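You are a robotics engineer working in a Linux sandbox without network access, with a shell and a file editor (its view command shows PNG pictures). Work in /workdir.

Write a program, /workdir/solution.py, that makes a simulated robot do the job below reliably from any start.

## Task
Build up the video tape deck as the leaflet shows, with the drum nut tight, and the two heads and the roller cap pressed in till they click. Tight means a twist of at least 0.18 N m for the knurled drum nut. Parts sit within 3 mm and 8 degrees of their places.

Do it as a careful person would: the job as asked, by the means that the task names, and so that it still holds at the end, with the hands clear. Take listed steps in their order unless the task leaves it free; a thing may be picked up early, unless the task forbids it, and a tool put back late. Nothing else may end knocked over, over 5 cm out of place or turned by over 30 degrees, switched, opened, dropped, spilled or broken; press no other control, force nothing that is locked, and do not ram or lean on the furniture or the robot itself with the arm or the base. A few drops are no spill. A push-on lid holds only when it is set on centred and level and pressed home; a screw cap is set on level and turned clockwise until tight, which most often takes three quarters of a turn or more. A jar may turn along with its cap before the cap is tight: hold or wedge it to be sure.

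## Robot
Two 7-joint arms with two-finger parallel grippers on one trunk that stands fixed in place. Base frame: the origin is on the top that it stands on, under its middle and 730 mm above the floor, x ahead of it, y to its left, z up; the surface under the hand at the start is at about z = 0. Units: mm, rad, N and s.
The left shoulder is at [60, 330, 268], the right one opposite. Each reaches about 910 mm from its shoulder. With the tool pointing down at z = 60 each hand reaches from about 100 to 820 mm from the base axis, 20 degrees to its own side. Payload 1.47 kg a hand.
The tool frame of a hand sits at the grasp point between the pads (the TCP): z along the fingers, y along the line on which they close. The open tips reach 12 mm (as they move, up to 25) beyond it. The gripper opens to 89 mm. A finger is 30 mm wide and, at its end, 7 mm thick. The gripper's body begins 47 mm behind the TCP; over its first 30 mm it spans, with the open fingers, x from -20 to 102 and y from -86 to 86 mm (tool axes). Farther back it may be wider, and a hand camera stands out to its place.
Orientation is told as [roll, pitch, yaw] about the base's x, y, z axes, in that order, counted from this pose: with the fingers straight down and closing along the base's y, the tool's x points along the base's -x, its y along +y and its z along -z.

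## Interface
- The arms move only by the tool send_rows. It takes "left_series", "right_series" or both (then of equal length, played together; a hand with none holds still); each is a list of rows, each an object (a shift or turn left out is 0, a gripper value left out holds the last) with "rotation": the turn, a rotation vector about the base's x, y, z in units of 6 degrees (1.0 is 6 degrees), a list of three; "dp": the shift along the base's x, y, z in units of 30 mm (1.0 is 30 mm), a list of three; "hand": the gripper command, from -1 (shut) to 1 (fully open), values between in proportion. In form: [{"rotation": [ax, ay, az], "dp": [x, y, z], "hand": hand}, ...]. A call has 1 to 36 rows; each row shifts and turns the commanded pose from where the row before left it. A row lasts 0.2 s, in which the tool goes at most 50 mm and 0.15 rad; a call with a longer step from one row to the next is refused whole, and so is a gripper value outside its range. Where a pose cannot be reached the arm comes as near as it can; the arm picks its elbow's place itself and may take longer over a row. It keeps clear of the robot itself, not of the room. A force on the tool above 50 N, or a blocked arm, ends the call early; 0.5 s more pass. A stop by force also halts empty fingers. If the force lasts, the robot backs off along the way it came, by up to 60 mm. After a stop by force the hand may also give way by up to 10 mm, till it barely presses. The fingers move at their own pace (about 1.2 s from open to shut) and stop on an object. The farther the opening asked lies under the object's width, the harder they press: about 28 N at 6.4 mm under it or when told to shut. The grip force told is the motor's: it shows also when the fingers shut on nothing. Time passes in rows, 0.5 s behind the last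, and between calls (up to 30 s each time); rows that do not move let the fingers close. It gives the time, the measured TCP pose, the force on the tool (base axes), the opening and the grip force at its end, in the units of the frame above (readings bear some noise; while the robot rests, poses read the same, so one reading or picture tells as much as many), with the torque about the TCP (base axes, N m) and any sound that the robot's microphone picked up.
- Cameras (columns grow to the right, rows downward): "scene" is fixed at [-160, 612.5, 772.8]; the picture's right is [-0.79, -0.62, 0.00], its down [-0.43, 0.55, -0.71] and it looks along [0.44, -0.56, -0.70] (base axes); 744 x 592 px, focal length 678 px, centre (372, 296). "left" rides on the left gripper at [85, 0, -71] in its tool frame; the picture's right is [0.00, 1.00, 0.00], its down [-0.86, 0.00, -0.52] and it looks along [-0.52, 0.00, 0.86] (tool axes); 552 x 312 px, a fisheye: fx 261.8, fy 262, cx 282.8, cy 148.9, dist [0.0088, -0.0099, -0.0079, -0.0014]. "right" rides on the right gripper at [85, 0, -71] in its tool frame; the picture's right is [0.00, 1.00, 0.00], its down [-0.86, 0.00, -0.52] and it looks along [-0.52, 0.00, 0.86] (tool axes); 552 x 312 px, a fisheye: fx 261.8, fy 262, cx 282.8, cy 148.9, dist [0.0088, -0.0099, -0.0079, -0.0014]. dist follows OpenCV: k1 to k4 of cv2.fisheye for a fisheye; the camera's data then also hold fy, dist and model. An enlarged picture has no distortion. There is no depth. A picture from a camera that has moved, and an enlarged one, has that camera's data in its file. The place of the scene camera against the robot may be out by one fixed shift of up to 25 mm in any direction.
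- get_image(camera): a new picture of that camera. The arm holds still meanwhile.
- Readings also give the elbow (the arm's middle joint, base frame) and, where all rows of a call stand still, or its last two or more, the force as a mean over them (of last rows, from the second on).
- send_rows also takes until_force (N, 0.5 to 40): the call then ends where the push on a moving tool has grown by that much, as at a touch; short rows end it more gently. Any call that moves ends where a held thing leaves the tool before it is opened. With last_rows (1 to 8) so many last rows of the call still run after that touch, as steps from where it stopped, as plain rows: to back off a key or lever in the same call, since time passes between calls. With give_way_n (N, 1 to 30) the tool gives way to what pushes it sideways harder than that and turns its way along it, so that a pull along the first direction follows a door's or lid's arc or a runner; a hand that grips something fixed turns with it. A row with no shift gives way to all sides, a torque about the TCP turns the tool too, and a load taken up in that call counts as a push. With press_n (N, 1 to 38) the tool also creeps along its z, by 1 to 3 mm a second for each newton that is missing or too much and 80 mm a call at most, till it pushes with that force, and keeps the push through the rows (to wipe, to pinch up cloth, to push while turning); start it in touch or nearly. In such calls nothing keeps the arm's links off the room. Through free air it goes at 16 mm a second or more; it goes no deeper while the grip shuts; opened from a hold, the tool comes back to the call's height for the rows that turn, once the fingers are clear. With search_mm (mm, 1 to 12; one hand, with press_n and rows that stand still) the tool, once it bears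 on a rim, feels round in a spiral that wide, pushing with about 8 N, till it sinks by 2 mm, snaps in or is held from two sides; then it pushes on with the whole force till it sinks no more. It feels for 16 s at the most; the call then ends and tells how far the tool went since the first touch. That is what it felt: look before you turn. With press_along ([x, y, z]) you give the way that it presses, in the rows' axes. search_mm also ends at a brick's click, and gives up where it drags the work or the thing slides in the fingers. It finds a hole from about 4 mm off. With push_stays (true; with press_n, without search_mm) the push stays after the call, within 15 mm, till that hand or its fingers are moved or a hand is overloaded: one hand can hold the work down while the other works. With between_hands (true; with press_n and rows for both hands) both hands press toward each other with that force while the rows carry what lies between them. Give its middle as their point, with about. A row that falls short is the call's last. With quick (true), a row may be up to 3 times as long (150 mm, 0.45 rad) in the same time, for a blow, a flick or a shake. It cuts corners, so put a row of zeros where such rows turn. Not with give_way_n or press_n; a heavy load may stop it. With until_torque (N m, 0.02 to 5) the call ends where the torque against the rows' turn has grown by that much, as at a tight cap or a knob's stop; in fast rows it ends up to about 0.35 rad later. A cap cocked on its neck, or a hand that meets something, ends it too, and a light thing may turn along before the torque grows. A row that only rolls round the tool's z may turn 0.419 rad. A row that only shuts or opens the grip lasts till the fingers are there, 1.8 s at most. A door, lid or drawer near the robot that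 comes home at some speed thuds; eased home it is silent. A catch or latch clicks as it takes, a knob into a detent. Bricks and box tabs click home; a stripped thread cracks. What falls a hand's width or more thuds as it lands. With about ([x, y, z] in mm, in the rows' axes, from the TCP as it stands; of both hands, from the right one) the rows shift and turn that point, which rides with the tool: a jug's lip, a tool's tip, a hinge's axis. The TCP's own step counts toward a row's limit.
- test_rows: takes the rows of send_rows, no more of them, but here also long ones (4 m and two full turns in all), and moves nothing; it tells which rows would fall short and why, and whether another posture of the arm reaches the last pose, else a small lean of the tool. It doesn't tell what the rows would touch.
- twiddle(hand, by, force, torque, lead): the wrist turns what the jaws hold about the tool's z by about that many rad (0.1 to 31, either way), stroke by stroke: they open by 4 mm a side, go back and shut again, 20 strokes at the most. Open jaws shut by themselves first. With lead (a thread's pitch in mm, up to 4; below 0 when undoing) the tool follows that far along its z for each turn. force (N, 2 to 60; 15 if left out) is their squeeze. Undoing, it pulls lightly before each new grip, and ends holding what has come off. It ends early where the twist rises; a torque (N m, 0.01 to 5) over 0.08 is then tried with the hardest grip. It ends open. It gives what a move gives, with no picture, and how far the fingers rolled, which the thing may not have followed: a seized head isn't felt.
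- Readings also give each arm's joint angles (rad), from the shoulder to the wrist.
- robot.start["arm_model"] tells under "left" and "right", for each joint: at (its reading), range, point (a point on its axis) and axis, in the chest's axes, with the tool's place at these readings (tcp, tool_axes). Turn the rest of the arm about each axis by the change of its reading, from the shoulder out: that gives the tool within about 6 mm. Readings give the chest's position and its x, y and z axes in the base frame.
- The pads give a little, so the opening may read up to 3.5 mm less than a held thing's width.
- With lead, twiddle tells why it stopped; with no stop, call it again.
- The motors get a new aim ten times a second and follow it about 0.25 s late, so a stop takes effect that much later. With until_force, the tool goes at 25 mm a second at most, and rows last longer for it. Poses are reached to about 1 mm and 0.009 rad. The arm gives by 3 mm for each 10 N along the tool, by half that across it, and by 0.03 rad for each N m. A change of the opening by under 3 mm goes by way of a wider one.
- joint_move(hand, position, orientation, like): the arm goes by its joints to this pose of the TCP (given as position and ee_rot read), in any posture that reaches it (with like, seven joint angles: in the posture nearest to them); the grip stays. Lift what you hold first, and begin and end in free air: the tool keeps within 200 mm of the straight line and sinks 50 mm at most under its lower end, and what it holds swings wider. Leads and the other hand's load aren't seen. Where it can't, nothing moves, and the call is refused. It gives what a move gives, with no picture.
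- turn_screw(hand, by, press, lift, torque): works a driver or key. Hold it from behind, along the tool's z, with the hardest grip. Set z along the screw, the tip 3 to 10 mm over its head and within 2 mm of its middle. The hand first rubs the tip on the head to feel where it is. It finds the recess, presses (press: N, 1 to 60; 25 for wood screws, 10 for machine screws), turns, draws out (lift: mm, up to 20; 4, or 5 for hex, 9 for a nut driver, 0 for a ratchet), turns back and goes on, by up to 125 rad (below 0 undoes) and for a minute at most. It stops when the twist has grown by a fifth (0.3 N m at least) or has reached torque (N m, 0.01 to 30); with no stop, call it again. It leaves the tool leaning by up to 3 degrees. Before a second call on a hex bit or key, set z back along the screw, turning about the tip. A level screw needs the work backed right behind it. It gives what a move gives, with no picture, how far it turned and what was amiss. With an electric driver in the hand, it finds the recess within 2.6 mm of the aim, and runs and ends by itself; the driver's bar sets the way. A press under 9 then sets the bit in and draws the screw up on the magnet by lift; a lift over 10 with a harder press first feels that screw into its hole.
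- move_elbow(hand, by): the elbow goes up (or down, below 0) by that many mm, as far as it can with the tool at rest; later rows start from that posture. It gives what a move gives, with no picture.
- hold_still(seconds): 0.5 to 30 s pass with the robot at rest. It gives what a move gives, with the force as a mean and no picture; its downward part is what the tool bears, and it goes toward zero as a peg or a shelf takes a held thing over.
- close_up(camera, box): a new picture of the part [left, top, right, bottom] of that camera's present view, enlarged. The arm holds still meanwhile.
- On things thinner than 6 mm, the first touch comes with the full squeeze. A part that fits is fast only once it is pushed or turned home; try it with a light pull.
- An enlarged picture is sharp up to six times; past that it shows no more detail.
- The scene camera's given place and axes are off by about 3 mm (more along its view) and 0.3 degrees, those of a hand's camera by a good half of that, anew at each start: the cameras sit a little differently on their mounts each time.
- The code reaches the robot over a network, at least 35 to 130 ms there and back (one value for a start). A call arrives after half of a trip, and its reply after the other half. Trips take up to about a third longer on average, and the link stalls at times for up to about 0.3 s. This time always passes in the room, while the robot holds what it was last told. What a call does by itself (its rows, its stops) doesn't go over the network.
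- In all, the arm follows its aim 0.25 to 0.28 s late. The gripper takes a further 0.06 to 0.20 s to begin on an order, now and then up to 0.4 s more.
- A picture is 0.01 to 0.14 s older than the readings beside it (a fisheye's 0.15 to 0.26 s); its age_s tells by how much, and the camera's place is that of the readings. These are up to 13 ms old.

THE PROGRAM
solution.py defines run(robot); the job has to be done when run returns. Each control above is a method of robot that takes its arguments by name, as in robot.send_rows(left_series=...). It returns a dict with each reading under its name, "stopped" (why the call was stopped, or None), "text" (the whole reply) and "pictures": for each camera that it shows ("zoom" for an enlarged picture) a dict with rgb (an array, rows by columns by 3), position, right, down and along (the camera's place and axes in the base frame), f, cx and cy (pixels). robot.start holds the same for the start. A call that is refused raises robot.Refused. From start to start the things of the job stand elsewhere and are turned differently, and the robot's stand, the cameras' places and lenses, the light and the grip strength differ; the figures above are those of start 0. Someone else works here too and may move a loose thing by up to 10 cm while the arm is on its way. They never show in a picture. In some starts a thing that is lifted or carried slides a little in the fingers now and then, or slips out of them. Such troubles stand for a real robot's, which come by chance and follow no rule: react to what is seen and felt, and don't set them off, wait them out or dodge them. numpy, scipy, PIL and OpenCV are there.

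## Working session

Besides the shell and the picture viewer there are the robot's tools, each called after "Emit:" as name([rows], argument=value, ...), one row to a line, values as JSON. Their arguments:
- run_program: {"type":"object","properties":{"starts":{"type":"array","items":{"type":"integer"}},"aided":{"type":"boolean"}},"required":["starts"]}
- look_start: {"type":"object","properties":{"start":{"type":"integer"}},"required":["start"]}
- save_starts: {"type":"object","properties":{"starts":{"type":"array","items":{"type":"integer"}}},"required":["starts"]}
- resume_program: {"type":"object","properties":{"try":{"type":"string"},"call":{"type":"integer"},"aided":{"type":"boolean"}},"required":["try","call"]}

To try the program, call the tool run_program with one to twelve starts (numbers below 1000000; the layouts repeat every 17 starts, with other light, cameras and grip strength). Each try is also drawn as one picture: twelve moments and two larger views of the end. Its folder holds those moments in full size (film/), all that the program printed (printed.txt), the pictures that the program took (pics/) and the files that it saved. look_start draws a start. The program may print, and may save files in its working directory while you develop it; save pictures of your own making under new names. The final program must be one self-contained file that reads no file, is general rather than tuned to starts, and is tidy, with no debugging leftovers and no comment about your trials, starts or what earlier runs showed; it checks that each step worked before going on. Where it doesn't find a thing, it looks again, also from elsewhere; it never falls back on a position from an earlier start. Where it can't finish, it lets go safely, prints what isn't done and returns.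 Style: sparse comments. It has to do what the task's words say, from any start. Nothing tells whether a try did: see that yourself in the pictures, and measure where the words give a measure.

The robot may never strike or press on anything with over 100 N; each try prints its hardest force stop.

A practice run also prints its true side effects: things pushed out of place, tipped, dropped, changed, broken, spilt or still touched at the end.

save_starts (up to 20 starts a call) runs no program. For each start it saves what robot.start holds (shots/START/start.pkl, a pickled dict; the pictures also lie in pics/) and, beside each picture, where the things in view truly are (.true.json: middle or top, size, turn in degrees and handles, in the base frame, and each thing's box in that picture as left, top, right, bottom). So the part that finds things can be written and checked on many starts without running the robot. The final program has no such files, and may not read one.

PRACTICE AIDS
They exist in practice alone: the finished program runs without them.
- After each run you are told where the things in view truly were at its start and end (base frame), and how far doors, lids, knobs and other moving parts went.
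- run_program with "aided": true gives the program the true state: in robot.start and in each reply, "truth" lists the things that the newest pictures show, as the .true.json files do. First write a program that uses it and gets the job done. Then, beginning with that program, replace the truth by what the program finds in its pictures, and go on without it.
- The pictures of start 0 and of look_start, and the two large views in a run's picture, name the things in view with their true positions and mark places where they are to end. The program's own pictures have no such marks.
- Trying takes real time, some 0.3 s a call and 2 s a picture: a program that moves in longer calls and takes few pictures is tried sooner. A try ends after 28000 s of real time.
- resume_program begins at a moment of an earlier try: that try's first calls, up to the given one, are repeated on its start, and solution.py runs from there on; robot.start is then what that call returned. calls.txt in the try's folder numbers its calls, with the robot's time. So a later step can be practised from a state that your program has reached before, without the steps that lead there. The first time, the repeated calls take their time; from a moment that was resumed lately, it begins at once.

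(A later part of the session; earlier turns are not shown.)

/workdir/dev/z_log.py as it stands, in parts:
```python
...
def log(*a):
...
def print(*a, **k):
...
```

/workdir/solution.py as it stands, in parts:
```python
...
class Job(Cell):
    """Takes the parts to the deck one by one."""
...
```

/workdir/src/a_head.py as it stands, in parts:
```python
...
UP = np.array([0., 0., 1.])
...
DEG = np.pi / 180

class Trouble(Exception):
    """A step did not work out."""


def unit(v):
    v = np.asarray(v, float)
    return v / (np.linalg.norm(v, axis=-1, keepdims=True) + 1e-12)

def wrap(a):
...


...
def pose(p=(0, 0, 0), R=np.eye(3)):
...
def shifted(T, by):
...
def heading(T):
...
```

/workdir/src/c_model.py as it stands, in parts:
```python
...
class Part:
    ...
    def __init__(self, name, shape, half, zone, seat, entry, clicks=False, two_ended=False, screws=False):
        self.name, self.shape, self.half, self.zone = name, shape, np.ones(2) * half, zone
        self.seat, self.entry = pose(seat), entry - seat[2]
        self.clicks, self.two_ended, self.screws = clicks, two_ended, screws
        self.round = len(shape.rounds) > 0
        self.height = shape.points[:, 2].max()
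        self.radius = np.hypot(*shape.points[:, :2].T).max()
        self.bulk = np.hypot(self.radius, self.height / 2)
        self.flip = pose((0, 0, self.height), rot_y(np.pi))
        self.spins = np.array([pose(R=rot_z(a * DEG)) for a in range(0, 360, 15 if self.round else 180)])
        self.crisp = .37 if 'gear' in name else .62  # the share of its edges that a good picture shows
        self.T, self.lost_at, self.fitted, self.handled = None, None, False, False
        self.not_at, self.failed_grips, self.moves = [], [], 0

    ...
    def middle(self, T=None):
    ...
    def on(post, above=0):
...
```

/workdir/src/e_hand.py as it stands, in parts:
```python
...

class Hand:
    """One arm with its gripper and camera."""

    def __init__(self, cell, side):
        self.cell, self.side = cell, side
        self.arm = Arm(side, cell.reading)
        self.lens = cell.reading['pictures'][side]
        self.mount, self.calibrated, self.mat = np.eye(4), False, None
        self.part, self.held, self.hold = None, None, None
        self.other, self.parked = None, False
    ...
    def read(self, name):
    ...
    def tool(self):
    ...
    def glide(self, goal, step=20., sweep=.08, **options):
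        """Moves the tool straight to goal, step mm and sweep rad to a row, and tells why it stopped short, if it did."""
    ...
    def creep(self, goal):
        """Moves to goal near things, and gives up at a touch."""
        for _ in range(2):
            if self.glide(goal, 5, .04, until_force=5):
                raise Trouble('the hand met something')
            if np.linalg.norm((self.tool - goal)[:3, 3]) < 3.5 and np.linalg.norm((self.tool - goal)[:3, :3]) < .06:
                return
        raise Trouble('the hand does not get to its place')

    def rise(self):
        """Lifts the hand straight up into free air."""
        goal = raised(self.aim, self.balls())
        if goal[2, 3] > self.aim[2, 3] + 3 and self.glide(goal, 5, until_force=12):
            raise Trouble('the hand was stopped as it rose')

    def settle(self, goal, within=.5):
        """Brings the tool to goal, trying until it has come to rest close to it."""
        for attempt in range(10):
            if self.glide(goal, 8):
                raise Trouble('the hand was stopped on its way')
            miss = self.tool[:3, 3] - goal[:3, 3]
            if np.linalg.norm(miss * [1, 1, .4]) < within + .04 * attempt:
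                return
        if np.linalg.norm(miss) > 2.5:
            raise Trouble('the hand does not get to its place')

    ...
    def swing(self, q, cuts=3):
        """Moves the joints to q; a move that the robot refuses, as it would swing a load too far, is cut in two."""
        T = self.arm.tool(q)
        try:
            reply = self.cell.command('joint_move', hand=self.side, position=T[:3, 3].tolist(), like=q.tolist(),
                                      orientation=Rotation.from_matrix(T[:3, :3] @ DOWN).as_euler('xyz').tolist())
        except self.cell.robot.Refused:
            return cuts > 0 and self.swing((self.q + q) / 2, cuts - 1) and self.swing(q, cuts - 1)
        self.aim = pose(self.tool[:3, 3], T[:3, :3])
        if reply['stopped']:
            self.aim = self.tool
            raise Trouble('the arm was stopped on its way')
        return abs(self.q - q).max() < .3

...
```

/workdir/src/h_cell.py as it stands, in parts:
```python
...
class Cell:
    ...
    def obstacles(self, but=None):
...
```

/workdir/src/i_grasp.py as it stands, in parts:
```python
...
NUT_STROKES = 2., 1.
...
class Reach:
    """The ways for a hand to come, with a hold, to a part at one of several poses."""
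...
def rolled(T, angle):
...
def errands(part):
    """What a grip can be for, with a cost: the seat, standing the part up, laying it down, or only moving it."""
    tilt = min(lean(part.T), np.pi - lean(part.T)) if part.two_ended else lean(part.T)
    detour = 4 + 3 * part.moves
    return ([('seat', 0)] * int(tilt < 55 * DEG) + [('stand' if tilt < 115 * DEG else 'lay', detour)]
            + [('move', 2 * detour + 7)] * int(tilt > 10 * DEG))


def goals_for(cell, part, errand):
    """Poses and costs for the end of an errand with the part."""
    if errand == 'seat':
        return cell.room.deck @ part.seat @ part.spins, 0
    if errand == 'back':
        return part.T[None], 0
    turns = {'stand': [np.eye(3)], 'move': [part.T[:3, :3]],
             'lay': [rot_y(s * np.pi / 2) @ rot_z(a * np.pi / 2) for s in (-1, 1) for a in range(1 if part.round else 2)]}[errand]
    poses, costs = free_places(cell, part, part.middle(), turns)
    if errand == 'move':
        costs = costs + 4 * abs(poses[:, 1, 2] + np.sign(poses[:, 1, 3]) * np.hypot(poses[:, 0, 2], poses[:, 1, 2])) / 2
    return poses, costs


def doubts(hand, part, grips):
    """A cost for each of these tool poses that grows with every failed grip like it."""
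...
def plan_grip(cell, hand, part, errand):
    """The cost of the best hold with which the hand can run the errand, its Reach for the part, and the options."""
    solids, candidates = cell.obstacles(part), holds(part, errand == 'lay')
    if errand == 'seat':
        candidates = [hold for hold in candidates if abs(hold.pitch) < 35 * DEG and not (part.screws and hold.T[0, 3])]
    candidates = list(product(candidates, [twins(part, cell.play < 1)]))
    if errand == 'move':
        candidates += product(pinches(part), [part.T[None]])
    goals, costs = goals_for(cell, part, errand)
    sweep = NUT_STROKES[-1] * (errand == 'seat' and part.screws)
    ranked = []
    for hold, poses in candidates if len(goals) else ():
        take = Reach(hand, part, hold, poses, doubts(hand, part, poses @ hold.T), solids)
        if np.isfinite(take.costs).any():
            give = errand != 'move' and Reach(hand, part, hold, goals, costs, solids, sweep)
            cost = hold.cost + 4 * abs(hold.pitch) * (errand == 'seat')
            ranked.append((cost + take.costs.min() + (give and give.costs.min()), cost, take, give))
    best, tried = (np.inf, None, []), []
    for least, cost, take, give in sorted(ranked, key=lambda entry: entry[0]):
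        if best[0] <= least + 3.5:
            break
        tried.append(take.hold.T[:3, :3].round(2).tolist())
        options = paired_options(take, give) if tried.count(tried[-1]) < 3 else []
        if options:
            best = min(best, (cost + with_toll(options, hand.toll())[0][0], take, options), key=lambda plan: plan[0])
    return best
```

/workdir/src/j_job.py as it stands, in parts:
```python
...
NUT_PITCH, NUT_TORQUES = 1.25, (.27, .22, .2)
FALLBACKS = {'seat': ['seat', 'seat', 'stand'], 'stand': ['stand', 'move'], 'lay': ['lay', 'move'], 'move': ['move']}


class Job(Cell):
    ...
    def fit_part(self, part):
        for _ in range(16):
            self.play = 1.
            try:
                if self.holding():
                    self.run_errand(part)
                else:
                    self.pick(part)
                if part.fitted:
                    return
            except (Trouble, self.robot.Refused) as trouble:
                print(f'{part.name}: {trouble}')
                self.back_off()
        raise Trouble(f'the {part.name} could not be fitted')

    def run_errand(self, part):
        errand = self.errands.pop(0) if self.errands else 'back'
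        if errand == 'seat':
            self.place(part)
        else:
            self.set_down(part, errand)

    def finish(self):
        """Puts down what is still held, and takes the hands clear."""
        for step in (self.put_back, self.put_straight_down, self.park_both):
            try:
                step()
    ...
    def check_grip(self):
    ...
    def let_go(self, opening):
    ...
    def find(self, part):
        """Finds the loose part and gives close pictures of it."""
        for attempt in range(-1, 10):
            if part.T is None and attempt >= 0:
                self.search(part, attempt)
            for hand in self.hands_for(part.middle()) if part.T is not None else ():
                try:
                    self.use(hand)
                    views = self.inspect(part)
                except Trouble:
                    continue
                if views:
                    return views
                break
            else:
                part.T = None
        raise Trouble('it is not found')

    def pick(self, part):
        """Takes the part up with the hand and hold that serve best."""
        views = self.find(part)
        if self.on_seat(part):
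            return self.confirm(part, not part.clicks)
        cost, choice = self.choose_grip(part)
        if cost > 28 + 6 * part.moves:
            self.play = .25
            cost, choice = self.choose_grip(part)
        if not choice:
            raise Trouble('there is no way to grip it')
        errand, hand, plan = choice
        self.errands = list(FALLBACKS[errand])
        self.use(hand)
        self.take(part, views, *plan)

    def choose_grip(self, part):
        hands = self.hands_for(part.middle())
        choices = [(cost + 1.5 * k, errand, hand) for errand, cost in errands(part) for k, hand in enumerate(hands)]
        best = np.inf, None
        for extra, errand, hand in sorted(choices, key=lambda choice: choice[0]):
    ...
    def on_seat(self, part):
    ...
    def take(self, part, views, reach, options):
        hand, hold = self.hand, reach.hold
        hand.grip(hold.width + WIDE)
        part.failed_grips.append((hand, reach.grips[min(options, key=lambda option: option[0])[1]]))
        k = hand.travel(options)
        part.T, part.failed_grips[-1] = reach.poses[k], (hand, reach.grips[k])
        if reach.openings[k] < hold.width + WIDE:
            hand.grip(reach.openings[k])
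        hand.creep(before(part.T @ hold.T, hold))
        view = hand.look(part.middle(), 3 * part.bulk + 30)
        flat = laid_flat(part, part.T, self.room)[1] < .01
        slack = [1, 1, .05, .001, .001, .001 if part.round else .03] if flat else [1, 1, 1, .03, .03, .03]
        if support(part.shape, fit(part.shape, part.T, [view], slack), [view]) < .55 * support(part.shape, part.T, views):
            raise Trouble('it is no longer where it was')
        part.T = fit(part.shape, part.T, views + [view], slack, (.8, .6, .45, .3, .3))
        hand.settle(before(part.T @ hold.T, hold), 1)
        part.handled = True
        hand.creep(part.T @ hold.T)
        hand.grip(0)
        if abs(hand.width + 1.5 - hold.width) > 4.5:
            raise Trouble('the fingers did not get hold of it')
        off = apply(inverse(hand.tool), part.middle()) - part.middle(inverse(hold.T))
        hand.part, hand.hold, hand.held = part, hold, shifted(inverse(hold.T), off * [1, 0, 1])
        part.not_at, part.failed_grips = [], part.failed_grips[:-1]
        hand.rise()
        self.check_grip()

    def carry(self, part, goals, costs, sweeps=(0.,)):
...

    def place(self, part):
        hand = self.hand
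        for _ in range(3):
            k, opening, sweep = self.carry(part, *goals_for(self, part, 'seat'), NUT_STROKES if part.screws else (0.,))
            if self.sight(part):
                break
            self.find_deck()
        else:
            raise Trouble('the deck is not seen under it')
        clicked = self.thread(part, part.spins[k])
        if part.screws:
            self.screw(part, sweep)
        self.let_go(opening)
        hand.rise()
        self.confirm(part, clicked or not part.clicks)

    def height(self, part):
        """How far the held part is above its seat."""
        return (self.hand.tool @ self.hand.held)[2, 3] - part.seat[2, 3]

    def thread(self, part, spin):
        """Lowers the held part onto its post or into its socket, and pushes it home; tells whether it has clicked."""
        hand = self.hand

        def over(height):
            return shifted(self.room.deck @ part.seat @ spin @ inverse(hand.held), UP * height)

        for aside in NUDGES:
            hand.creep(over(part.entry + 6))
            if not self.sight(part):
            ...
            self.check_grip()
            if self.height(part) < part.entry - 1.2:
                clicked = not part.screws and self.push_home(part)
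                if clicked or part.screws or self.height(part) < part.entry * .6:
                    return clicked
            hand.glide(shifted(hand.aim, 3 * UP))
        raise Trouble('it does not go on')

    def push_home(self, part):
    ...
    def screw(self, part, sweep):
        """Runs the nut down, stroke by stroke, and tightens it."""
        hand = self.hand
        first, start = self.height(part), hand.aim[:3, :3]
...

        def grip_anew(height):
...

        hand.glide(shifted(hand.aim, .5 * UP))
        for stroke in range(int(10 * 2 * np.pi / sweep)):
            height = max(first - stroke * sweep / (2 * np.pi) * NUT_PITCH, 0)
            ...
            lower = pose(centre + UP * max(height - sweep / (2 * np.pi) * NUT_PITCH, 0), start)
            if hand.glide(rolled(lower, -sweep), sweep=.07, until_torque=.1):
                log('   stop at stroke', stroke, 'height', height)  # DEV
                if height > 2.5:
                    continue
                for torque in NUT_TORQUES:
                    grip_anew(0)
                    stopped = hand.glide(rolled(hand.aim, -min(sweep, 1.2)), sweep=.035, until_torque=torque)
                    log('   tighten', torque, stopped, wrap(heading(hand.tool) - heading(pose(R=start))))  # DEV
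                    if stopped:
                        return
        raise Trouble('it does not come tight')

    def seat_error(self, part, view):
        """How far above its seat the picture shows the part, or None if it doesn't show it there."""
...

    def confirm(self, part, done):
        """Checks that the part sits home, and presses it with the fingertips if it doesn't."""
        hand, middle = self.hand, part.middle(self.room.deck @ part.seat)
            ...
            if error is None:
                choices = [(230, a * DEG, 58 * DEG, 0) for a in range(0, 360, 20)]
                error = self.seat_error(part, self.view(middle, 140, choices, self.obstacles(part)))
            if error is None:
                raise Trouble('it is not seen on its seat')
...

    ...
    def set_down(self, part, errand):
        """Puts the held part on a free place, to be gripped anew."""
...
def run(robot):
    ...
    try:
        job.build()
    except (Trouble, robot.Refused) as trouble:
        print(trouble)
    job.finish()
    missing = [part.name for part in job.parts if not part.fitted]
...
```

```bash
cd /workdir; cp -r src src_v19; python3 - <<'EOF'
import re
def sub(path, old, new):
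    s = open(path).read()
    assert s.count(old) == 1, (path, old, s.count(old))
    open(path, 'w').write(s.replace(old, new))
J = 'src/j_job.py'
sub('src/a_head.py', '''class Trouble(Exception):
    """A step did not work out."""
''', '''class Trouble(Exception):
    """A step did not work out."""


class DeadEnd(Exception):
    """The job cannot go on."""
''')
sub(J, """FALLBACKS = {'seat': ['seat', 'seat', 'stand'], 'stand': ['stand', 'move'], 'lay': ['lay', 'move'], 'move': ['move']}
""", """FALLBACKS = {'seat': ['seat', 'seat', 'stand'], 'turn': ['turn', 'seat', 'stand'], 'stand': ['stand', 'move'],
             'lay': ['lay', 'move'], 'move': ['move']}
""")
sub(J, """        raise Trouble(f'the {part.name} could not be fitted')
""", """        raise DeadEnd(f'the {part.name} could not be fitted')
""")
sub(J, """            self.place(part)
        else:
            self.set_down(part, errand)
""", """            self.place(part)
        elif errand != 'turn':
            self.set_down(part, errand)
        elif self.screw(part, NUT_STROKES[-1]):
            self.leave(part, self.hand.width + 10, True)
        else:
            self.hand.rise()
""")
sub(J, """        for attempt in range(-1, 10):
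""", """        for attempt in range(-1, 19):
""")
sub(J, """        raise Trouble('it is not found')

    def pick(self, part):
        \"\"\"Takes the part up with the hand and hold that serve best.\"\"\"
        views = self.find(part)
        if self.on_seat(part):
            return self.confirm(part, not part.clicks)
""", """        raise DeadEnd(f'the {part.name} is not found')

    def find_on_post(self, part):
        \"\"\"Gives a picture of the part if it has stayed on its post or in its socket after a mishap.\"\"\"
        if part.offered:
            view = self.view_seat(part)
            error = self.seat_error(part, view)
            if error is not None:
                part.T = shifted(self.room.deck @ part.seat, UP * error)
                return [view]
        part.offered = False

    def pick(self, part):
        \"\"\"Takes the part up with the hand and hold that serve best.\"\"\"
        views = self.find_on_post(part) or self.find(part)
        if self.on_seat(part):
            return self.confirm(part, not part.clicks)
""")
sub(J, """        self.take(part, views, *plan)
""", """        self.take(part, views, *plan)
        if errand != 'turn':
            hand.rise()
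            self.check_grip()
            part.offered = False
""")
sub(J, """        part.not_at, part.failed_grips = [], part.failed_grips[:-1]
        hand.rise()
        self.check_grip()
""", """        part.not_at, part.failed_grips = [], part.failed_grips[:-1]
""")
sub(J, """        clicked = self.thread(part, part.spins[k])
        if part.screws:
            self.screw(part, sweep)
        self.let_go(opening)
        hand.rise()
        self.confirm(part, clicked or not part.clicks)
""", """        part.offered = True
        self.leave(part, opening, self.thread(part, part.spins[k], sweep))

    def leave(self, part, opening, fast):
        self.let_go(opening)
        self.hand.rise()
        self.confirm(part, fast)
""")
sub(J, """    def place(self, part):
        hand = self.hand
""", """    def place(self, part):
""")
sub(J, """    def thread(self, part, spin):
        \"\"\"Lowers the held part onto its post or into its socket, and pushes it home; tells whether it has clicked.\"\"\"
""", """    def thread(self, part, spin, sweep):
        \"\"\"Lowers the held part onto its post or into its socket and takes it home; tells whether it is known to hold.\"\"\"
""")
sub(J, """            if self.height(part) < part.entry - 1.2:
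                clicked = not part.screws and self.push_home(part)
                if clicked or part.screws or self.height(part) < part.entry * .6:
                    return clicked
""", """            if part.screws:
                if self.screw(part, sweep):
                    return True
            elif self.height(part) < part.entry - 1.2:
                clicked = self.push_home(part)
                if clicked or self.height(part) < part.entry * .6:
                    return clicked or not part.clicks
""")
sub(J, """        \"\"\"Runs the nut down, stroke by stroke, and tightens it.\"\"\"
""", """        \"\"\"Runs the nut down, stroke by stroke, and tightens it; gives False if a light pull finds it off its thread.\"\"\"
""")
sub(J, """        hand.glide(shifted(hand.aim, .5 * UP))
        for stroke""", """        for stroke""")
sub(J, """            if hand.glide(rolled(lower, -sweep), sweep=.07, until_torque=.1):
                log('   stop at stroke', stroke, 'height', height)  # DEV
                if height > 2.5:
                    continue
                for torque in NUT_TORQUES:
                    grip_anew(0)
                    stopped = hand.glide(rolled(hand.aim, -min(sweep, 1.2)), sweep=.035, until_torque=torque)
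                    log('   tighten', torque, stopped, wrap(heading(hand.tool) - heading(pose(R=start))))  # DEV
                    if stopped:
                        return
""", """            stopped = hand.glide(rolled(lower, -sweep), sweep=.07, until_torque=.1)
            if not stroke and not hand.glide(shifted(hand.aim, 8 * UP), 1, until_force=6):
                return False
            if stopped and height < 2.5:
                log('   stop at stroke', stroke, 'height', height)  # DEV
                for torque in NUT_TORQUES:
                    grip_anew(height)
                    stopped = hand.glide(rolled(hand.aim, -min(sweep, 1.2)), sweep=.035, until_torque=torque)
                    log('   tighten', torque, stopped, wrap(heading(hand.tool) - heading(pose(R=start))))  # DEV
                    if stopped:
                        return True
""")
sub(J, """    def confirm(self, part, done):
""", """    def view_seat(self, part):
        choices = [(230, a * DEG, 58 * DEG, 0) for a in range(0, 360, 20)]
        return self.view(part.middle(self.room.deck @ part.seat), 140, choices, self.obstacles(part))

    def confirm(self, part, done):
""")
sub(J, """                choices = [(230, a * DEG, 58 * DEG, 0) for a in range(0, 360, 20)]
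                error = self.seat_error(part, self.view(middle, 140, choices, self.obstacles(part)))
""", """                error = self.seat_error(part, self.view_seat(part))
""")
sub(J, """    except (Trouble, robot.Refused) as trouble:
        print(trouble)
    job.finish()""", """    except (DeadEnd, Trouble, robot.Refused) as trouble:
        print(trouble)
    job.finish()""")
sub('src/c_model.py', """        self.T, self.lost_at, self.fitted, self.handled = None, None, False, False
""", """        self.T, self.lost_at = None, None
        self.handled, self.offered, self.fitted = False, False, False
""")
G = 'src/i_grasp.py'
sub(G, '''    """What a grip can be for, with a cost: the seat, standing the part up, laying it down, or only moving it."""
''', '''    """What a grip can be for, with a cost: the seat, standing the part up, laying it down, or only moving it."""
    if part.screws and part.offered:
        return [('turn', 0)]
''')
sub(G, """    if errand == 'back':
""", """    if errand in ('back', 'turn'):
""")
sub(G, """    if errand == 'seat':
        candidates = [hold""", """    if errand in ('seat', 'turn'):
        candidates = [hold""")
sub(G, """    sweep = NUT_STROKES[-1] * (errand == 'seat' and part.screws)
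""", """    sweep = NUT_STROKES[-1] * part.screws
""")
sub(G, """doubts(hand, part, poses @ hold.T), solids)
""", """doubts(hand, part, poses @ hold.T), solids, sweep * (errand == 'turn'))
""")
sub(G, """            give = errand != 'move' and Reach(hand, part, hold, goals, costs, solids, sweep)
""", """            give = errand not in ('move', 'turn') and Reach(hand, part, hold, goals, costs, solids, sweep * (errand == 'seat'))
""")
sub(G, """4 * abs(hold.pitch) * (errand == 'seat')""", """4 * abs(hold.pitch) * (errand in ('seat', 'turn'))""")
EOF
grep -n "tighten" runs/019*/log.txt | cut -c1-220 | head -12; grep -B3 "   tighten" runs/019_start92/log.txt | cut -c1-300
```

```text
runs/019_start101/log.txt:528:   tighten 0.27 stopped in row 20 (left hand): the torque grew by the amount asked; the commanded pose is now the measured one -0.6625772264598648
runs/019_start74/log.txt:468:   tighten 0.27 stopped in row 10 (right hand): the torque grew by the amount asked; the commanded pose is now the measured one -0.3010666833890152
runs/019_start87/log.txt:410:   tighten 0.27 stopped in row 23 (right hand): the torque grew by the amount asked; the commanded pose is now the measured one -0.7294600216447691
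runs/019_start90/log.txt:515:   tighten 0.27 stopped in row 17 (left hand): the torque grew by the amount asked; the commanded pose is now the measured one -0.5458221575988786
runs/019_start92/log.txt:413:   tighten 0.27 stopped in row 11 (left hand): the torque grew by the amount asked; the commanded pose is now the measured one -0.3502379885966258
runs/019_start94/log.txt:430:   tighten 0.27 stopped in row 26 (left hand): the torque grew by the amount asked; the commanded pose is now the measured one -0.8459799146515046
runs/019_start95/log.txt:480:   tighten 0.27 stopped in row 17 (left hand): the torque grew by the amount asked; the commanded pose is now the measured one -0.5260392761369901
runs/019_start96/log.txt:497:   tighten 0.27 stopped in row 11 (left hand): the torque grew by the amount asked; the commanded pose is now the measured one -0.3424385644984751
runs/019_start97/log.txt:452:   tighten 0.27 stopped in row 16 (left hand): the torque grew by the amount asked; the commanded pose is now the measured one -0.4695787959443267
  #370 736s send_rows left_series=1 -> [208.0, 19.7, 107.0] F[-0.5, 0.6, -0.3] M[-0.01, -0.01, 0.02] w33.9 g0 
  #371 737s send_rows left_series=2 -> [207.6, 19.6, 107.0] F[-1.1, 0.0, 1.1] M[-0.01, 0.01, -0.03] w25.5 g28 
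  #372 743s send_rows left_series=35 until_torque=0.27 -> [207.5, 19.8, 107.0] F[0.0, -0.5, 0.9] M[-0.05, 0.13, 0.0] w26.1 g28 stopped in row 11 (left hand): the torque grew by the amount asked; the commanded pose is now the measured one
   tighten 0.27 stopped in row 11 (left hand): the torque grew by the amount asked; the commanded pose is now the measured one -0.3502379885966258
```

```bash
cd /workdir; grep -h -B1 "PRINT.*stopped" runs/01[89]*/log.txt | cut -c1-420 | head -30
```

```text
  #138 316s send_rows left_series=21 until_force=12 -> [389.8, 260.3, 77.5] F[-0.1, -0.6, -0.1] M[0.04, 0.06, 0.05] w0.1 g22 stopped in row 8 (left hand): the held thing left the tool; the commanded pose is now the measured one
PRINT sound head: the hand was stopped as it rose
--
  #235 495s send_rows left_series=24 until_force=12 -> [448.1, 313.4, 73.0] F[-0.1, 0.4, 0.3] M[0.02, 0.0, 0.01] w0.1 g23 stopped in row 9 (left hand): the held thing left the tool; the commanded pose is now the measured one
PRINT lower drum: the hand was stopped as it rose
--
  #814 1444s send_rows right_series=23 until_force=12 -> [464.2, -358.6, 106.2] F[0.9, 0.4, -0.1] M[0.0, -0.01, 0.0] w0.1 g19 stopped in row 14 (right hand): the held thing left the tool; the commanded pose is now the measured one
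PRINT large gear: the hand was stopped as it rose
--
  #209 430s joint_move hand=left position=[380.79, -26.37, 155.2] -> [446.1, 130.2, 246.6] F[-1.7, -1.3, 0.3] M[0.09, -0.1, -0.05] w0.2 g18 stopped (left hand): the held thing left the tool; the commanded pose is now the measured one
PRINT lower drum: the arm was stopped on its way
--
  #275 555s send_rows right_series=26 until_force=12 -> [140.4, -78.9, 116.4] F[-0.1, 0.8, 0.3] M[-0.01, -0.01, -0.03] w0.1 g12 stopped in row 20 (right hand): the held thing left the tool; the commanded pose is now the measured one
PRINT head drum: the hand was stopped as it rose
--
  #345 682s send_rows left_series=21 until_force=12 -> [264.0, 157.1, 88.0] F[1.2, 0.6, -0.2] M[0.05, 0.03, -0.03] w0.2 g21 stopped in row 12 (left hand): the held thing left the tool; the commanded pose is now the measured one
PRINT drum nut: the hand was stopped as it rose
```

```bash
cd /workdir; python3 - <<'EOF'
def sub(path, old, new):
    s = open(path).read()
    assert s.count(old) == 1, (path, old, s.count(old))
    open(path, 'w').write(s.replace(old, new))
H = 'src/e_hand.py'
sub(H, '''class Hand:
''', '''def must_pass(stopped):
    if stopped:
        raise Trouble(stopped.split(';')[0])


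class Hand:
''')
sub(H, """            if self.glide(goal, 5, .04, until_force=5):
                raise Trouble('the hand met something')
""", """            must_pass(self.glide(goal, 5, .04, until_force=5))
""")
sub(H, """        if goal[2, 3] > self.aim[2, 3] + 3 and self.glide(goal, 5, until_force=12):
            raise Trouble('the hand was stopped as it rose')
""", """        if goal[2, 3] > self.aim[2, 3] + 3:
            must_pass(self.glide(goal, 5, until_force=12))
""")
sub(H, """            if self.glide(goal, 8):
                raise Trouble('the hand was stopped on its way')
""", """            must_pass(self.glide(goal, 8))
""")
sub(H, """        self.aim = pose(self.tool[:3, 3], T[:3, :3])
        if reply['stopped']:
            self.aim = self.tool
            raise Trouble('the arm was stopped on its way')
""", """        self.aim = self.tool if reply['stopped'] else pose(self.tool[:3, 3], T[:3, :3])
        must_pass(reply['stopped'])
""")
EOF
cat > dev/z_fault.py <<'EOF'

_check, _confirm, _seen = Job.check_grip, Job.confirm, set()
def check_grip(self):
    if sys._getframe(1).f_code.co_name == 'grip_anew':
        self.n_anew = getattr(self, 'n_anew', 0) + 1
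        if self.n_anew == 4: raise Trouble('TEST fault in screw')
    _check(self)
def confirm(self, part, done):
    if id(part) not in _seen:
        _seen.add(id(part)); raise Trouble('TEST fault in confirm')
    return _confirm(self, part, done)
Job.check_grip, Job.confirm = check_grip, confirm
EOF
cat tools/build.sh; tools/build.sh dev/z_log.py dev/z_fault.py; python3 -m pyflakes solution.py 2>/dev/null | head; python3 -c "import ast;ast.parse(open('solution.py').read())"
```

```text
#!/bin/bash
# build.sh files... : sources + given dev files -> solution.py
cd /workdir; cat src/*.py "$@" > solution.py; python3 -m py_compile solution.py
```

Emit:
run_program(starts=[99,103,105,106], aided=true)

```text
start 99: the program ran to its end; ended at 2009 s after 1079 calls; force stops 0; side effects: none; picture: runs/020_start99/film.png
truly, at the start (base frame, mm): video tape deck middle [330.0, -46.0, 42.0], turned -88.0 degrees; large white gear middle [479.0, -446.0, 19.0], turned 6.0 degrees; small blue gear middle [382.0, -378.0, 19.0], turned -108.0 degrees; grey reel table middle [452.0, -333.0, 22.0], turned 78.0 degrees; black reel table middle [350.0, -469.0, 22.0], turned 16.0 degrees; orange clutch wheel middle [269.0, -368.0, 19.0], turned 83.0 degrees; dull lower drum middle [417.0, 377.0, 18.0], turned -155.0 degrees; green-topped head drum middle [140.0, -78.0, 8.0], turned -37.0 degrees; white guide roller middle [419.0, 268.0, 22.0], turned -23.0 degrees; white guide roller middle [166.0, 78.0, 13.0], turned 51.0 degrees; rubber pinch roller middle [180.0, -165.0, 11.0], turned 160.0 degrees; knurled drum nut middle [264.0, 157.0, 16.0], turned 43.0 degrees; red erase head middle [483.0, 205.0, 15.0], turned 138.0 degrees; silver sound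 head middle [308.0, 406.0, 15.0], turned 91.0 degrees; yellow roller cap middle [367.0, -214.0, 6.0], turned -135.0 degrees; tape deck leaflet middle [605.0, -50.0, 133.0], turned -90.0 degrees
truly, at the end (base frame, mm): video tape deck middle [330.0, -46.0, 42.0], turned -88.0 degrees; large white gear middle [335.0, -138.0, 47.0], turned 38.0 degrees; small blue gear middle [289.0, -140.0, 47.0], turned -46.0 degrees; grey reel table middle [270.0, 24.0, 50.0], turned 155.0 degrees; black reel table middle [273.0, -66.0, 50.0], turned 108.0 degrees; orange clutch wheel middle [272.0, -21.0, 47.0], turned 169.0 degrees; dull lower drum middle [378.0, -23.0, 49.0], turned -138.0 degrees; green-topped head drum middle [378.0, -23.0, 66.0], turned -68.0 degrees; white guide roller middle [350.0, 29.0, 52.0], turned -81.0 degrees; white guide roller middle [345.0, -76.0, 52.0], turned -83.0 degrees; rubber pinch roller middle [401.0, -148.0, 50.0], turned 105.0 degrees; knurled drum nut middle [377.0, -23.0, 81.0], turned 26.0 degrees; red erase head middle [389.0, 64.0, 49.0], turned 92.0 degrees; silver sound head middle [406.0, -94.0, 49.0], turned 92.0 degrees; yellow roller cap middle [401.0, -148.0, 68.0], turned -117.0 degrees; parts carton middle [293.0, 513.0, 343.0], turned 170.0 degrees
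sound head: stopped (left hand): the held thing left the tool
sound head: TEST fault in confirm
erase head: TEST fault in confirm
lower drum: TEST fault in confirm
head drum: TEST fault in confirm
drum nut: TEST fault in screw
drum nut: TEST fault in confirm
pinch roller: TEST fault in confirm
roller cap: it is no longer where it was
roller cap: TEST fault in confirm
guide roller: TEST fault in confirm
guide roller: TEST fault in confirm
small gear: TEST fault in confirm
large gear: TEST fault in confirm
clutch wheel: TEST fault in confirm
black reel: TEST fault in confirm
grey reel: TEST fault in confirm
the deck is built
1071 calls 145 pics 1784 s real, 2009 s sim, 222 cpu, 368 MB

start 103: the program ran to its end; ended at 1326 s after 755 calls; force stops 0; side effects: none; picture: runs/020_start103/film.png
truly, at the start (base frame, mm): video tape deck middle [371.0, -72.0, 42.0], turned 88.0 degrees; large white gear middle [45.0, -456.0, 10.0], turned 1.0 degrees; small blue gear middle [590.0, -336.0, 10.0], turned -159.0 degrees; grey reel table middle [100.0, -122.0, 13.0], turned -53.0 degrees; black reel table middle [424.0, -303.0, 22.0], turned 120.0 degrees; orange clutch wheel middle [321.0, -420.0, 19.0], turned -46.0 degrees; dull lower drum middle [463.0, 325.0, 18.0], turned -130.0 degrees; green-topped head drum middle [320.0, 133.0, 14.0], turned -134.0 degrees; white guide roller middle [329.0, 226.0, 22.0], turned 107.0 degrees; white guide roller middle [170.0, 82.0, 13.0], turned -47.0 degrees; rubber pinch roller middle [330.0, -488.0, 11.0], turned -40.0 degrees; knurled drum nut middle [168.0, 355.0, 12.0], turned -126.0 degrees; red erase head middle [213.0, 16.0, 15.0], turned 159.0 degrees; silver sound head middle [218.0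, 278.0, 24.0], turned -36.0 degrees; yellow roller cap middle [214.0, -341.0, 15.0], turned -10.0 degrees; tape deck leaflet middle [605.0, -80.0, 133.0], turned -90.0 degrees
truly, at the end (base frame, mm): video tape deck middle [370.0, -70.0, 42.0], turned 88.0 degrees; large white gear middle [45.0, -456.0, 10.0], turned 1.0 degrees; small blue gear middle [590.0, -336.0, 10.0], turned -159.0 degrees; grey reel table middle [100.0, -122.0, 13.0], turned -53.0 degrees; black reel table middle [424.0, -303.0, 22.0], turned 120.0 degrees; orange clutch wheel middle [321.0, -420.0, 19.0], turned -46.0 degrees; dull lower drum middle [321.0, -91.0, 49.0], turned 153.0 degrees; green-topped head drum middle [321.0, -90.0, 66.0], turned -168.0 degrees; white guide roller middle [329.0, 226.0, 22.0], turned 107.0 degrees; white guide roller middle [170.0, 82.0, 13.0], turned -47.0 degrees; rubber pinch roller middle [330.0, -488.0, 11.0], turned -40.0 degrees; knurled drum nut middle [321.0, -90.0, 81.0], turned -87.0 degrees; red erase head middle [304.0, -176.0, 49.0], turned 88.0 degrees; silver sound head middle [298.0, -17.0, 49.0], turned 87.0 degrees; yellow roller cap middle [214.0, -341.0, 15.0], turned -10.0 degrees; parts carton middle [293.0, 513.0, 343.0], turned 170.0 degrees
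sound head: TEST fault in confirm
erase head: TEST fault in confirm
lower drum: TEST fault in confirm
head drum: TEST fault in confirm
drum nut: TEST fault in screw
drum nut: TEST fault in confirm
drum nut: it does not sit home
drum nut: it does not sit home
drum nut: it does not sit home
drum nut: it does not sit home
drum nut: it does not sit home
the drum nut could not be fitted
not done: drum nut, pinch roller, roller cap, guide roller, guide roller, small gear, large gear, clutch wheel, black reel, grey reel
753 calls 74 pics 1243 s real, 1326 s sim, 116 cpu, 358 MB

start 105: the program ran to its end; ended at 424 s after 32 calls; force stops 0; side effects: none; picture: runs/020_start105/film.png
truly, at the start (base frame, mm): video tape deck middle [379.0, -33.0, 42.0], turned 162.0 degrees; large white gear middle [649.0, -319.0, 10.0], turned 51.0 degrees; small blue gear middle [481.0, -270.0, 19.0], turned -108.0 degrees; grey reel table middle [554.0, -281.0, 13.0], turned 88.0 degrees; black reel table middle [234.0, -363.0, 22.0], turned 109.0 degrees; orange clutch wheel middle [442.0, -426.0, 17.0], turned -13.0 degrees; dull lower drum middle [568.0, 268.0, 9.0], turned 5.0 degrees; green-topped head drum middle [594.0, 363.0, 8.0], turned 123.0 degrees; white guide roller middle [357.0, 155.0, 13.0], turned -140.0 degrees; white guide roller middle [185.0, 266.0, 13.0], turned 30.0 degrees; rubber pinch roller middle [299.0, -424.0, 20.0], turned -98.0 degrees; knurled drum nut middle [268.0, 210.0, 16.0], turned 128.0 degrees; red erase head middle [415.0, 333.0, 24.0], turned -38.0 degrees; silver sound head middle [235.0, 323.0, 24.0], turned -112.0 degrees; yellow roller cap middle [387.0, -282.0, 15.0], turned 164.0 degrees; parts carton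 middle [343.0, 563.0, 343.0], turned 170.0 degrees
truly, at the end (base frame, mm): video tape deck middle [379.0, -33.0, 42.0], turned 162.0 degrees; large white gear middle [649.0, -319.0, 10.0], turned 51.0 degrees; small blue gear middle [481.0, -270.0, 19.0], turned -108.0 degrees; grey reel table middle [554.0, -281.0, 13.0], turned 88.0 degrees; black reel table middle [234.0, -363.0, 22.0], turned 109.0 degrees; orange clutch wheel middle [442.0, -426.0, 17.0], turned -13.0 degrees; dull lower drum middle [568.0, 268.0, 9.0], turned 5.0 degrees; green-topped head drum middle [594.0, 363.0, 8.0], turned 123.0 degrees; white guide roller middle [357.0, 155.0, 13.0], turned -140.0 degrees; white guide roller middle [185.0, 266.0, 13.0], turned 30.0 degrees; rubber pinch roller middle [299.0, -424.0, 20.0], turned -98.0 degrees; knurled drum nut middle [268.0, 210.0, 16.0], turned 128.0 degrees; red erase head middle [415.0, 333.0, 24.0], turned -38.0 degrees; silver sound head middle [235.0, 323.0, 24.0], turned -112.0 degrees; yellow roller cap middle [387.0, -282.0, 15.0], turned 164.0 degrees; parts carton middle [343.0, 563.0, 343.0], turned 170.0 degrees
sound head: the hand gets to no place to look from
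sound head: the hand gets to no place to look from
sound head: the hand gets to no place to look from
sound head: the hand gets to no place to look from
sound head: the hand gets to no place to look from
sound head: the hand gets to no place to look from
sound head: the hand gets to no place to look from
sound head: the hand gets to no place to look from
sound head: the hand gets to no place to look from
sound head: the hand gets to no place to look from
sound head: the hand gets to no place to look from
sound head: the hand gets to no place to look from
sound head: the hand gets to no place to look from
sound head: the hand gets to no place to look from
sound head: the hand gets to no place to look from
sound head: the hand gets to no place to look from
the sound head could not be fitted
not done: sound head, erase head, lower drum, head drum, drum nut, pinch roller, roller cap, guide roller, guide roller, small gear, large gear, clutch wheel, black reel, grey reel
32 calls 4 pics 566 s real, 424 s sim, 368 cpu, 141 MB

start 106: the program ran to its end; ended at 2194 s after 1329 calls; force stops 0; side effects: none; picture: runs/020_start106/film.png
truly, at the start (base frame, mm): video tape deck middle [394.0, 14.0, 42.0], turned -82.0 degrees; large white gear middle [415.0, -224.0, 19.0], turned 139.0 degrees; small blue gear middle [211.0, -337.0, 19.0], turned 71.0 degrees; grey reel table middle [488.0, -424.0, 20.0], turned -149.0 degrees; black reel table middle [367.0, -311.0, 22.0], turned -109.0 degrees; orange clutch wheel middle [321.0, -177.0, 17.0], turned 57.0 degrees; dull lower drum middle [249.0, 235.0, 18.0], turned -164.0 degrees; green-topped head drum middle [421.0, 435.0, 13.0], turned 40.0 degrees; white guide roller middle [333.0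, 296.0, 22.0], turned -170.0 degrees; white guide roller middle [318.0, 381.0, 22.0], turned 12.0 degrees; rubber pinch roller middle [180.0, 2.0, 11.0], turned 157.0 degrees; knurled drum nut middle [580.0, 267.0, 7.0], turned -179.0 degrees; red erase head middle [240.0, 342.0, 24.0], turned 38.0 degrees; silver sound head middle [274.0, 436.0, 15.0], turned -155.0 degrees; yellow roller cap middle [243.0, -204.0, 15.0], turned 112.0 degrees; parts carton middle [343.0, 563.0, 343.0], turned 170.0 degrees
truly, at the end (base frame, mm): video tape deck middle [394.0, 15.0, 42.0], turned -81.0 degrees; large white gear middle [415.0, -224.0, 19.0], turned 139.0 degrees; small blue gear middle [211.0, -337.0, 19.0], turned 71.0 degrees; grey reel table middle [488.0, -424.0, 20.0], turned -149.0 degrees; black reel table middle [367.0, -311.0, 22.0], turned -109.0 degrees; orange clutch wheel middle [321.0, -177.0, 17.0], turned 57.0 degrees; dull lower drum middle [438.0, 44.0, 49.0], turned 145.0 degrees; green-topped head drum middle [438.0, 44.0, 66.0], turned -26.0 degrees; white guide roller middle [333.0, 296.0, 22.0], turned -170.0 degrees; white guide roller middle [318.0, 381.0, 22.0], turned 12.0 degrees; rubber pinch roller middle [477.0, -77.0, 50.0], turned -149.0 degrees; knurled drum nut middle [438.0, 44.0, 81.0], turned 137.0 degrees; red erase head middle [439.0, 131.0, 49.0], turned -81.0 degrees; silver sound head middle [475.0, -23.0, 49.0], turned 99.0 degrees; yellow roller cap middle [477.0, -78.0, 68.0], turned -168.0 degrees; parts carton middle [343.0, 563.0, 343.0], turned 170.0 degrees
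sound head: it is no longer where it was
sound head: TEST fault in confirm
erase head: TEST fault in confirm
lower drum: TEST fault in confirm
head drum: TEST fault in confirm
drum nut: TEST fault in screw
drum nut: TEST fault in confirm
pinch roller: TEST fault in confirm
roller cap: TEST fault in confirm
roller cap: it does not sit home
roller cap: it does not sit home
roller cap: it does not sit home
roller cap: it does not sit home
roller cap: it does not sit home
roller cap: it does not sit home
roller cap: it does not sit home
roller cap: it does not sit home
roller cap: it does not sit home
roller cap: it does not sit home
roller cap: it does not sit home
roller cap: it does not sit home
roller cap: it does not sit home
roller cap: it does not sit home
the roller cap could not be fitted
not done: roller cap, guide roller, guide roller, small gear, large gear, clutch wheel, black reel, grey reel
1329 calls 132 pics 2116 s real, 2194 s sim, 154 cpu, 358 MB
```

```bash
cd /workdir; head -60 runs/020_start105/log.txt | cut -c1-250; cat runs/020_start105/jm.txt | cut -c1-400
```

```text
  #1 2s joint_move hand=right position=[269.31, -121.05, 389.7] -> [269.3, -120.9, 389.2] F[-0.3, 0.3, 0.8] M[-0.02, 0.02, 0.02] w88.9 g0 
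  #2 4s joint_move hand=right position=[300.0, -350.0, 520.0] -> [299.6, -350.5, 520.1] F[-0.6, 0.3, 0.6] M[0.0, 0.02, 0.01] w88.9 g0 
  #3 5s joint_move hand=left position=[300.0, 350.0, 520.0] -> [299.9, 349.7, 520.6] F[0.0, -0.2, 0.0] M[-0.02, 0.04, 0.0] w88.5 g0 
>> search sound head
>> survey
  #4 12s joint_move hand=right position=[285.99, -350.0, 313.84] -> [285.8, -349.7, 313.6] F[0.5, 0.9, 0.1] M[-0.01, -0.01, -0.02] w88.9 g0 
  #6 p000 right
  #7 16s joint_move hand=right position=[170.0, -59.72, 311.31] -> [169.6, -59.8, 311.6] F[0.1, 0.2, -0.3] M[-0.01, 0.01, 0.02] w88.9 g0 
  #9 p001 right
  #10 19s joint_move hand=right position=[470.0, -59.72, 311.33] -> [470.5, -59.9, 311.3] F[-0.7, 0.4, -0.1] M[-0.02, -0.01, 0.01] w88.9 g0 
  #12 p002 right
  #13 23s joint_move hand=right position=[470.0, -299.73, 311.31] -> [470.3, -299.2, 311.3] F[0.8, -0.5, -0.6] M[-0.02, 0.02, 0.03] w88.9 g0 
  #15 p003 right
  #16 26s joint_move hand=right position=[300.0, -350.0, 520.0] -> [299.9, -349.7, 520.4] F[0.2, 0.0, 0.0] M[-0.01, 0.01, -0.02] w88.9 g0 
PRINT sound head: the hand gets to no place to look from
>> back_off
>> search sound head
>> survey
PRINT sound head: the hand gets to no place to look from
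>> back_off
>> search sound head
>> survey
PRINT sound head: the hand gets to no place to look from
>> back_off
>> search sound head
>> survey
PRINT sound head: the hand gets to no place to look from
>> back_off
>> search sound head
>> survey
PRINT sound head: the hand gets to no place to look from
>> back_off
>> search sound head
>> survey
PRINT sound head: the hand gets to no place to look from
>> back_off
>> search sound head
>> survey
PRINT sound head: the hand gets to no place to look from
>> back_off
>> search sound head
>> survey
PRINT sound head: the hand gets to no place to look from
>> back_off
>> search sound head
>> survey
PRINT sound head: the hand gets to no place to look from
>> back_off
>> search sound head
>> survey
PRINT sound head: the hand gets to no place to look from
>> back_off
>> search sound head
>> survey
PRINT sound head: the hand gets to no place to look from
>> back_off
>> search sound head
>> survey
PRINT sound head: the hand gets to no place to look from
>> back_off
{"n": 1, "hand": "right", "q": [0.712, -0.22, -0.037, 2.026, -0.009, 1.335, -2.463], "other": [1.429, -0.862, -0.763, 2.15, -0.557, 1.674, -2.332], "like": [0.11428074706946464, -0.25611388107078714, 0.5765833317902738, 1.7713136315790303, 0.059474390900585726, 2.0246687530820062, -2.7325758088515286], "w": 88.9, "g": 0.0, "got": [0.159, -0.255, 0.539, 1.777, 0.056, 2.018, -2.724], "dt": 2.1}
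{"n": 2, "hand": "right", "q": [0.159, -0.255, 0.539, 1.777, 0.056, 2.018, -2.724], "other": [1.431, -0.862, -0.763, 2.149, -0.557, 1.674, -2.332], "like": [-0.3449113092848683, -0.5572933857939893, 0.12860769487288307, 1.658436587497319, 0.07595461471824061, 2.0355760154896636, -2.557692307692308], "w": 88.9, "g": 0.0, "got": [-0.326, -0.557, 0.117, 1.66, 0.073, 2.033, -2.55], "dt": 1.5}
{"n": 3, "hand": "left", "q": [1.429, -0.862, -0.763, 2.15, -0.557, 1.674, -2.332], "other": [-0.326, -0.557, 0.117, 1.66, 0.073, 2.033, -2.55], "like": [1.4067840849910598, -0.8478276394961206, -0.5049185035822207, 1.6016693674296123, -0.4890777410045293, 2.259502994183686, -2.4115384615384614], "w": 88.5, "g": 0.1, "got": [1.384, -0.841, -0.501, 1.606, -0.483, 2.248, -2.429], "dt": 1.69999999999
{"n": 4, "hand": "right", "q": [-0.325, -0.555, 0.119, 1.658, 0.072, 2.035, -2.55], "other": [1.384, -0.841, -0.501, 1.606, -0.483, 2.248, -2.429], "like": [-1.4357230164808148, -0.8119565701156346, 0.9888818244145448, 2.1104259328683694, 0.2574344408585185, 2.0413556306270433, 2.4115384615384614], "w": 88.9, "g": 0.1, "got": [-1.424, -0.803, 0.984, 2.112, 0.257, 2.037, 2.421], "dt": 6.60000000000
{"n": 7, "hand": "right", "q": [-1.424, -0.803, 0.984, 2.112, 0.257, 2.037, 2.419], "other": [1.384, -0.838, -0.504, 1.604, -0.483, 2.25, -2.429], "like": [0.3270942619639495, -0.4648760077908768, 0.7713821786320733, 2.0893184106318543, 0.10105183861766376, 1.7445628103334236, 2.557692307692308], "w": 88.9, "g": 0.1, "got": [0.309, -0.475, 0.785, 2.089, 0.105, 1.745, 2.55], "dt": 3.100000000000001
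{"n": 10, "hand": "right", "q": [0.309, -0.475, 0.785, 2.089, 0.106, 1.745, 2.55], "other": [1.384, -0.838, -0.504, 1.604, -0.483, 2.25, -2.429], "like": [-0.0962804172216425, 0.46527509596014277, 1.1147250034666678, 1.4392870967022757, -0.6349582952199331, 1.8324393893075168, 2.557692307692308], "w": 88.9, "g": 0.1, "got": [-0.058, 0.429, 1.038, 1.445, -0.597, 1.808, 2.529], "dt": 2.2999999999999
{"n": 13, "hand": "right", "q": [-0.058, 0.424, 1.038, 1.449, -0.597, 1.805, 2.529], "other": [1.384, -0.838, -0.504, 1.604, -0.483, 2.25, -2.429], "like": [-0.8876570890079247, -0.3677959045250705, 1.0132384555247238, 2.023885067525438, -0.09412596153930508, 1.356831100765799, 1.6807692307692306], "w": 88.9, "g": 0.0, "got": [-0.873, -0.353, 1.007, 2.019, -0.105, 1.361, 1.689], "dt": 2.8000000000
{"n": 16, "hand": "right", "q": [-0.873, -0.353, 1.005, 2.019, -0.105, 1.361, 1.689], "other": [1.384, -0.838, -0.504, 1.604, -0.483, 2.25, -2.429], "like": [-0.9988093294254357, -0.6591758840316949, 0.4019270370109128, 1.6416955694361943, 0.28152703513729627, 2.101618709546817, 1.826923076923077], "w": 88.9, "g": 0.0, "got": [-0.977, -0.658, 0.394, 1.644, 0.276, 2.094, 1.84], "dt": 2.0}
```

```bash
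cd /workdir; grep -E "^   seat|PRINT|>> (confirm|take|screw|press_on)|tighten|p[0-9]{3} " runs/020_start103/log.txt | cut -c1-150 | sed -n '/TEST fault in screw/,$p' | head -50; echo; grep -E "^   seat|PRINT|>> (confirm|take|screw|press_on)|tighten|p[0-9]{3} " runs/020_start106/log.txt | cut -c1-150 | sed -n '/roller cap: TEST/,$p' | head -30
```

```text
PRINT drum nut: TEST fault in screw
  #371 p057 left
   seat [0.13, 0.74, 3.37, -2.01, 0.37, 0.0] share 0.71 edges 0.82
>> take drum nut
  #380 p058 right
>> screw drum nut
   tighten 0.27 stopped in row 10 (right hand): the torque grew by the amount asked; the commanded pose is now the measured one -0.31979515769369593
PRINT drum nut: TEST fault in confirm
  #633 p059 right
   seat [-0.05, 0.44, -3.53, -1.28, -0.16, 0.0] share 0.73 edges 0.88
>> take drum nut
  #638 p060 right
>> screw drum nut
   tighten 0.27 stopped in row 7 (right hand): the torque grew by the amount asked; the commanded pose is now the measured one -0.1927951678175437
>> confirm drum nut
  #654 p061 right
   seat [0.01, 0.63, 2.24, -1.76, 0.3, 0.01] share 0.63 edges 0.92
PRINT drum nut: it does not sit home
  #658 p062 right
   seat [0.14, 0.72, -3.25, -1.9, 0.57, 0.01] share 0.71 edges 0.86
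>> take drum nut
  #663 p063 right
>> screw drum nut
   tighten 0.27 stopped in row 7 (right hand): the torque grew by the amount asked; the commanded pose is now the measured one -0.2077951756269396
>> confirm drum nut
  #677 p064 right
   seat [0.05, 0.6, 2.09, -1.57, 0.41, 0.01] share 0.63 edges 0.94
PRINT drum nut: it does not sit home
  #681 p065 right
   seat [0.14, 0.67, -2.85, -1.88, 0.33, 0.01] share 0.72 edges 0.84
>> take drum nut
  #686 p066 right
>> screw drum nut
   tighten 0.27 stopped in row 8 (right hand): the torque grew by the amount asked; the commanded pose is now the measured one -0.23279518220191964
>> confirm drum nut
  #703 p067 right
   seat [0.05, 0.62, 2.33, -1.87, 0.26, 0.01] share 0.63 edges 0.92
PRINT drum nut: it does not sit home
  #707 p068 right
   seat [0.14, 0.72, -2.23, -1.98, 0.4, 0.01] share 0.71 edges 0.83
>> take drum nut
  #712 p069 right
>> screw drum nut
   tighten 0.27 stopped in row 8 (right hand): the torque grew by the amount asked; the commanded pose is now the measured one -0.2377951741798059
>> confirm drum nut
  #727 p070 right
   seat [0.05, 0.61, 2.03, -1.55, 0.61, 0.01] share 0.63 edges 0.96
PRINT drum nut: it does not sit home
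  #731 p071 right
   seat [0.09, 0.46, -2.59, -1.28, 0.26, 0.0] share 0.73 edges 0.93

PRINT roller cap: TEST fault in confirm
  #726 p076 right
   seat [-0.22, 0.51, 0.7, -0.77, -0.06, -0.0] share 0.79 edges 0.97
>> confirm roller cap
  #727 p077 right
   seat [-0.26, 0.5, 0.78, -0.77, -0.12, 0.0] share 0.79 edges 0.98
>> press_on roller cap
  #741 p078 right
   seat [0.15, 0.32, 1.75, -0.41, -0.44, 0.0] share 0.76 edges 1.02
>> press_on roller cap
  #754 p079 right
   seat [0.14, 0.27, 1.79, -0.42, -0.39, -0.0] share 0.76 edges 1.03
>> press_on roller cap
PRINT roller cap: it does not sit home
  #770 p080 right
   seat [-0.05, 0.49, 0.49, -0.68, 0.11, 0.0] share 0.80 edges 0.99
>> confirm roller cap
  #771 p081 right
   seat [-0.03, 0.5, 0.4, -0.68, 0.18, 0.0] share 0.80 edges 0.99
>> press_on roller cap
  #784 p082 right
   seat [0.15, 0.37, 1.71, -0.57, -0.28, 0.0] share 0.77 edges 1.07
>> press_on roller cap
  #797 p083 right
   seat [0.06, 0.18, 1.61, -0.33, -0.45, 0.0] share 0.76 edges 1.06
>> press_on roller cap
PRINT roller cap: it does not sit home
  #813 p084 right
   seat [-0.08, 0.51, -0.01, -0.72, 0.1, 0.0] share 0.80 edges 0.98
>> confirm roller cap
```

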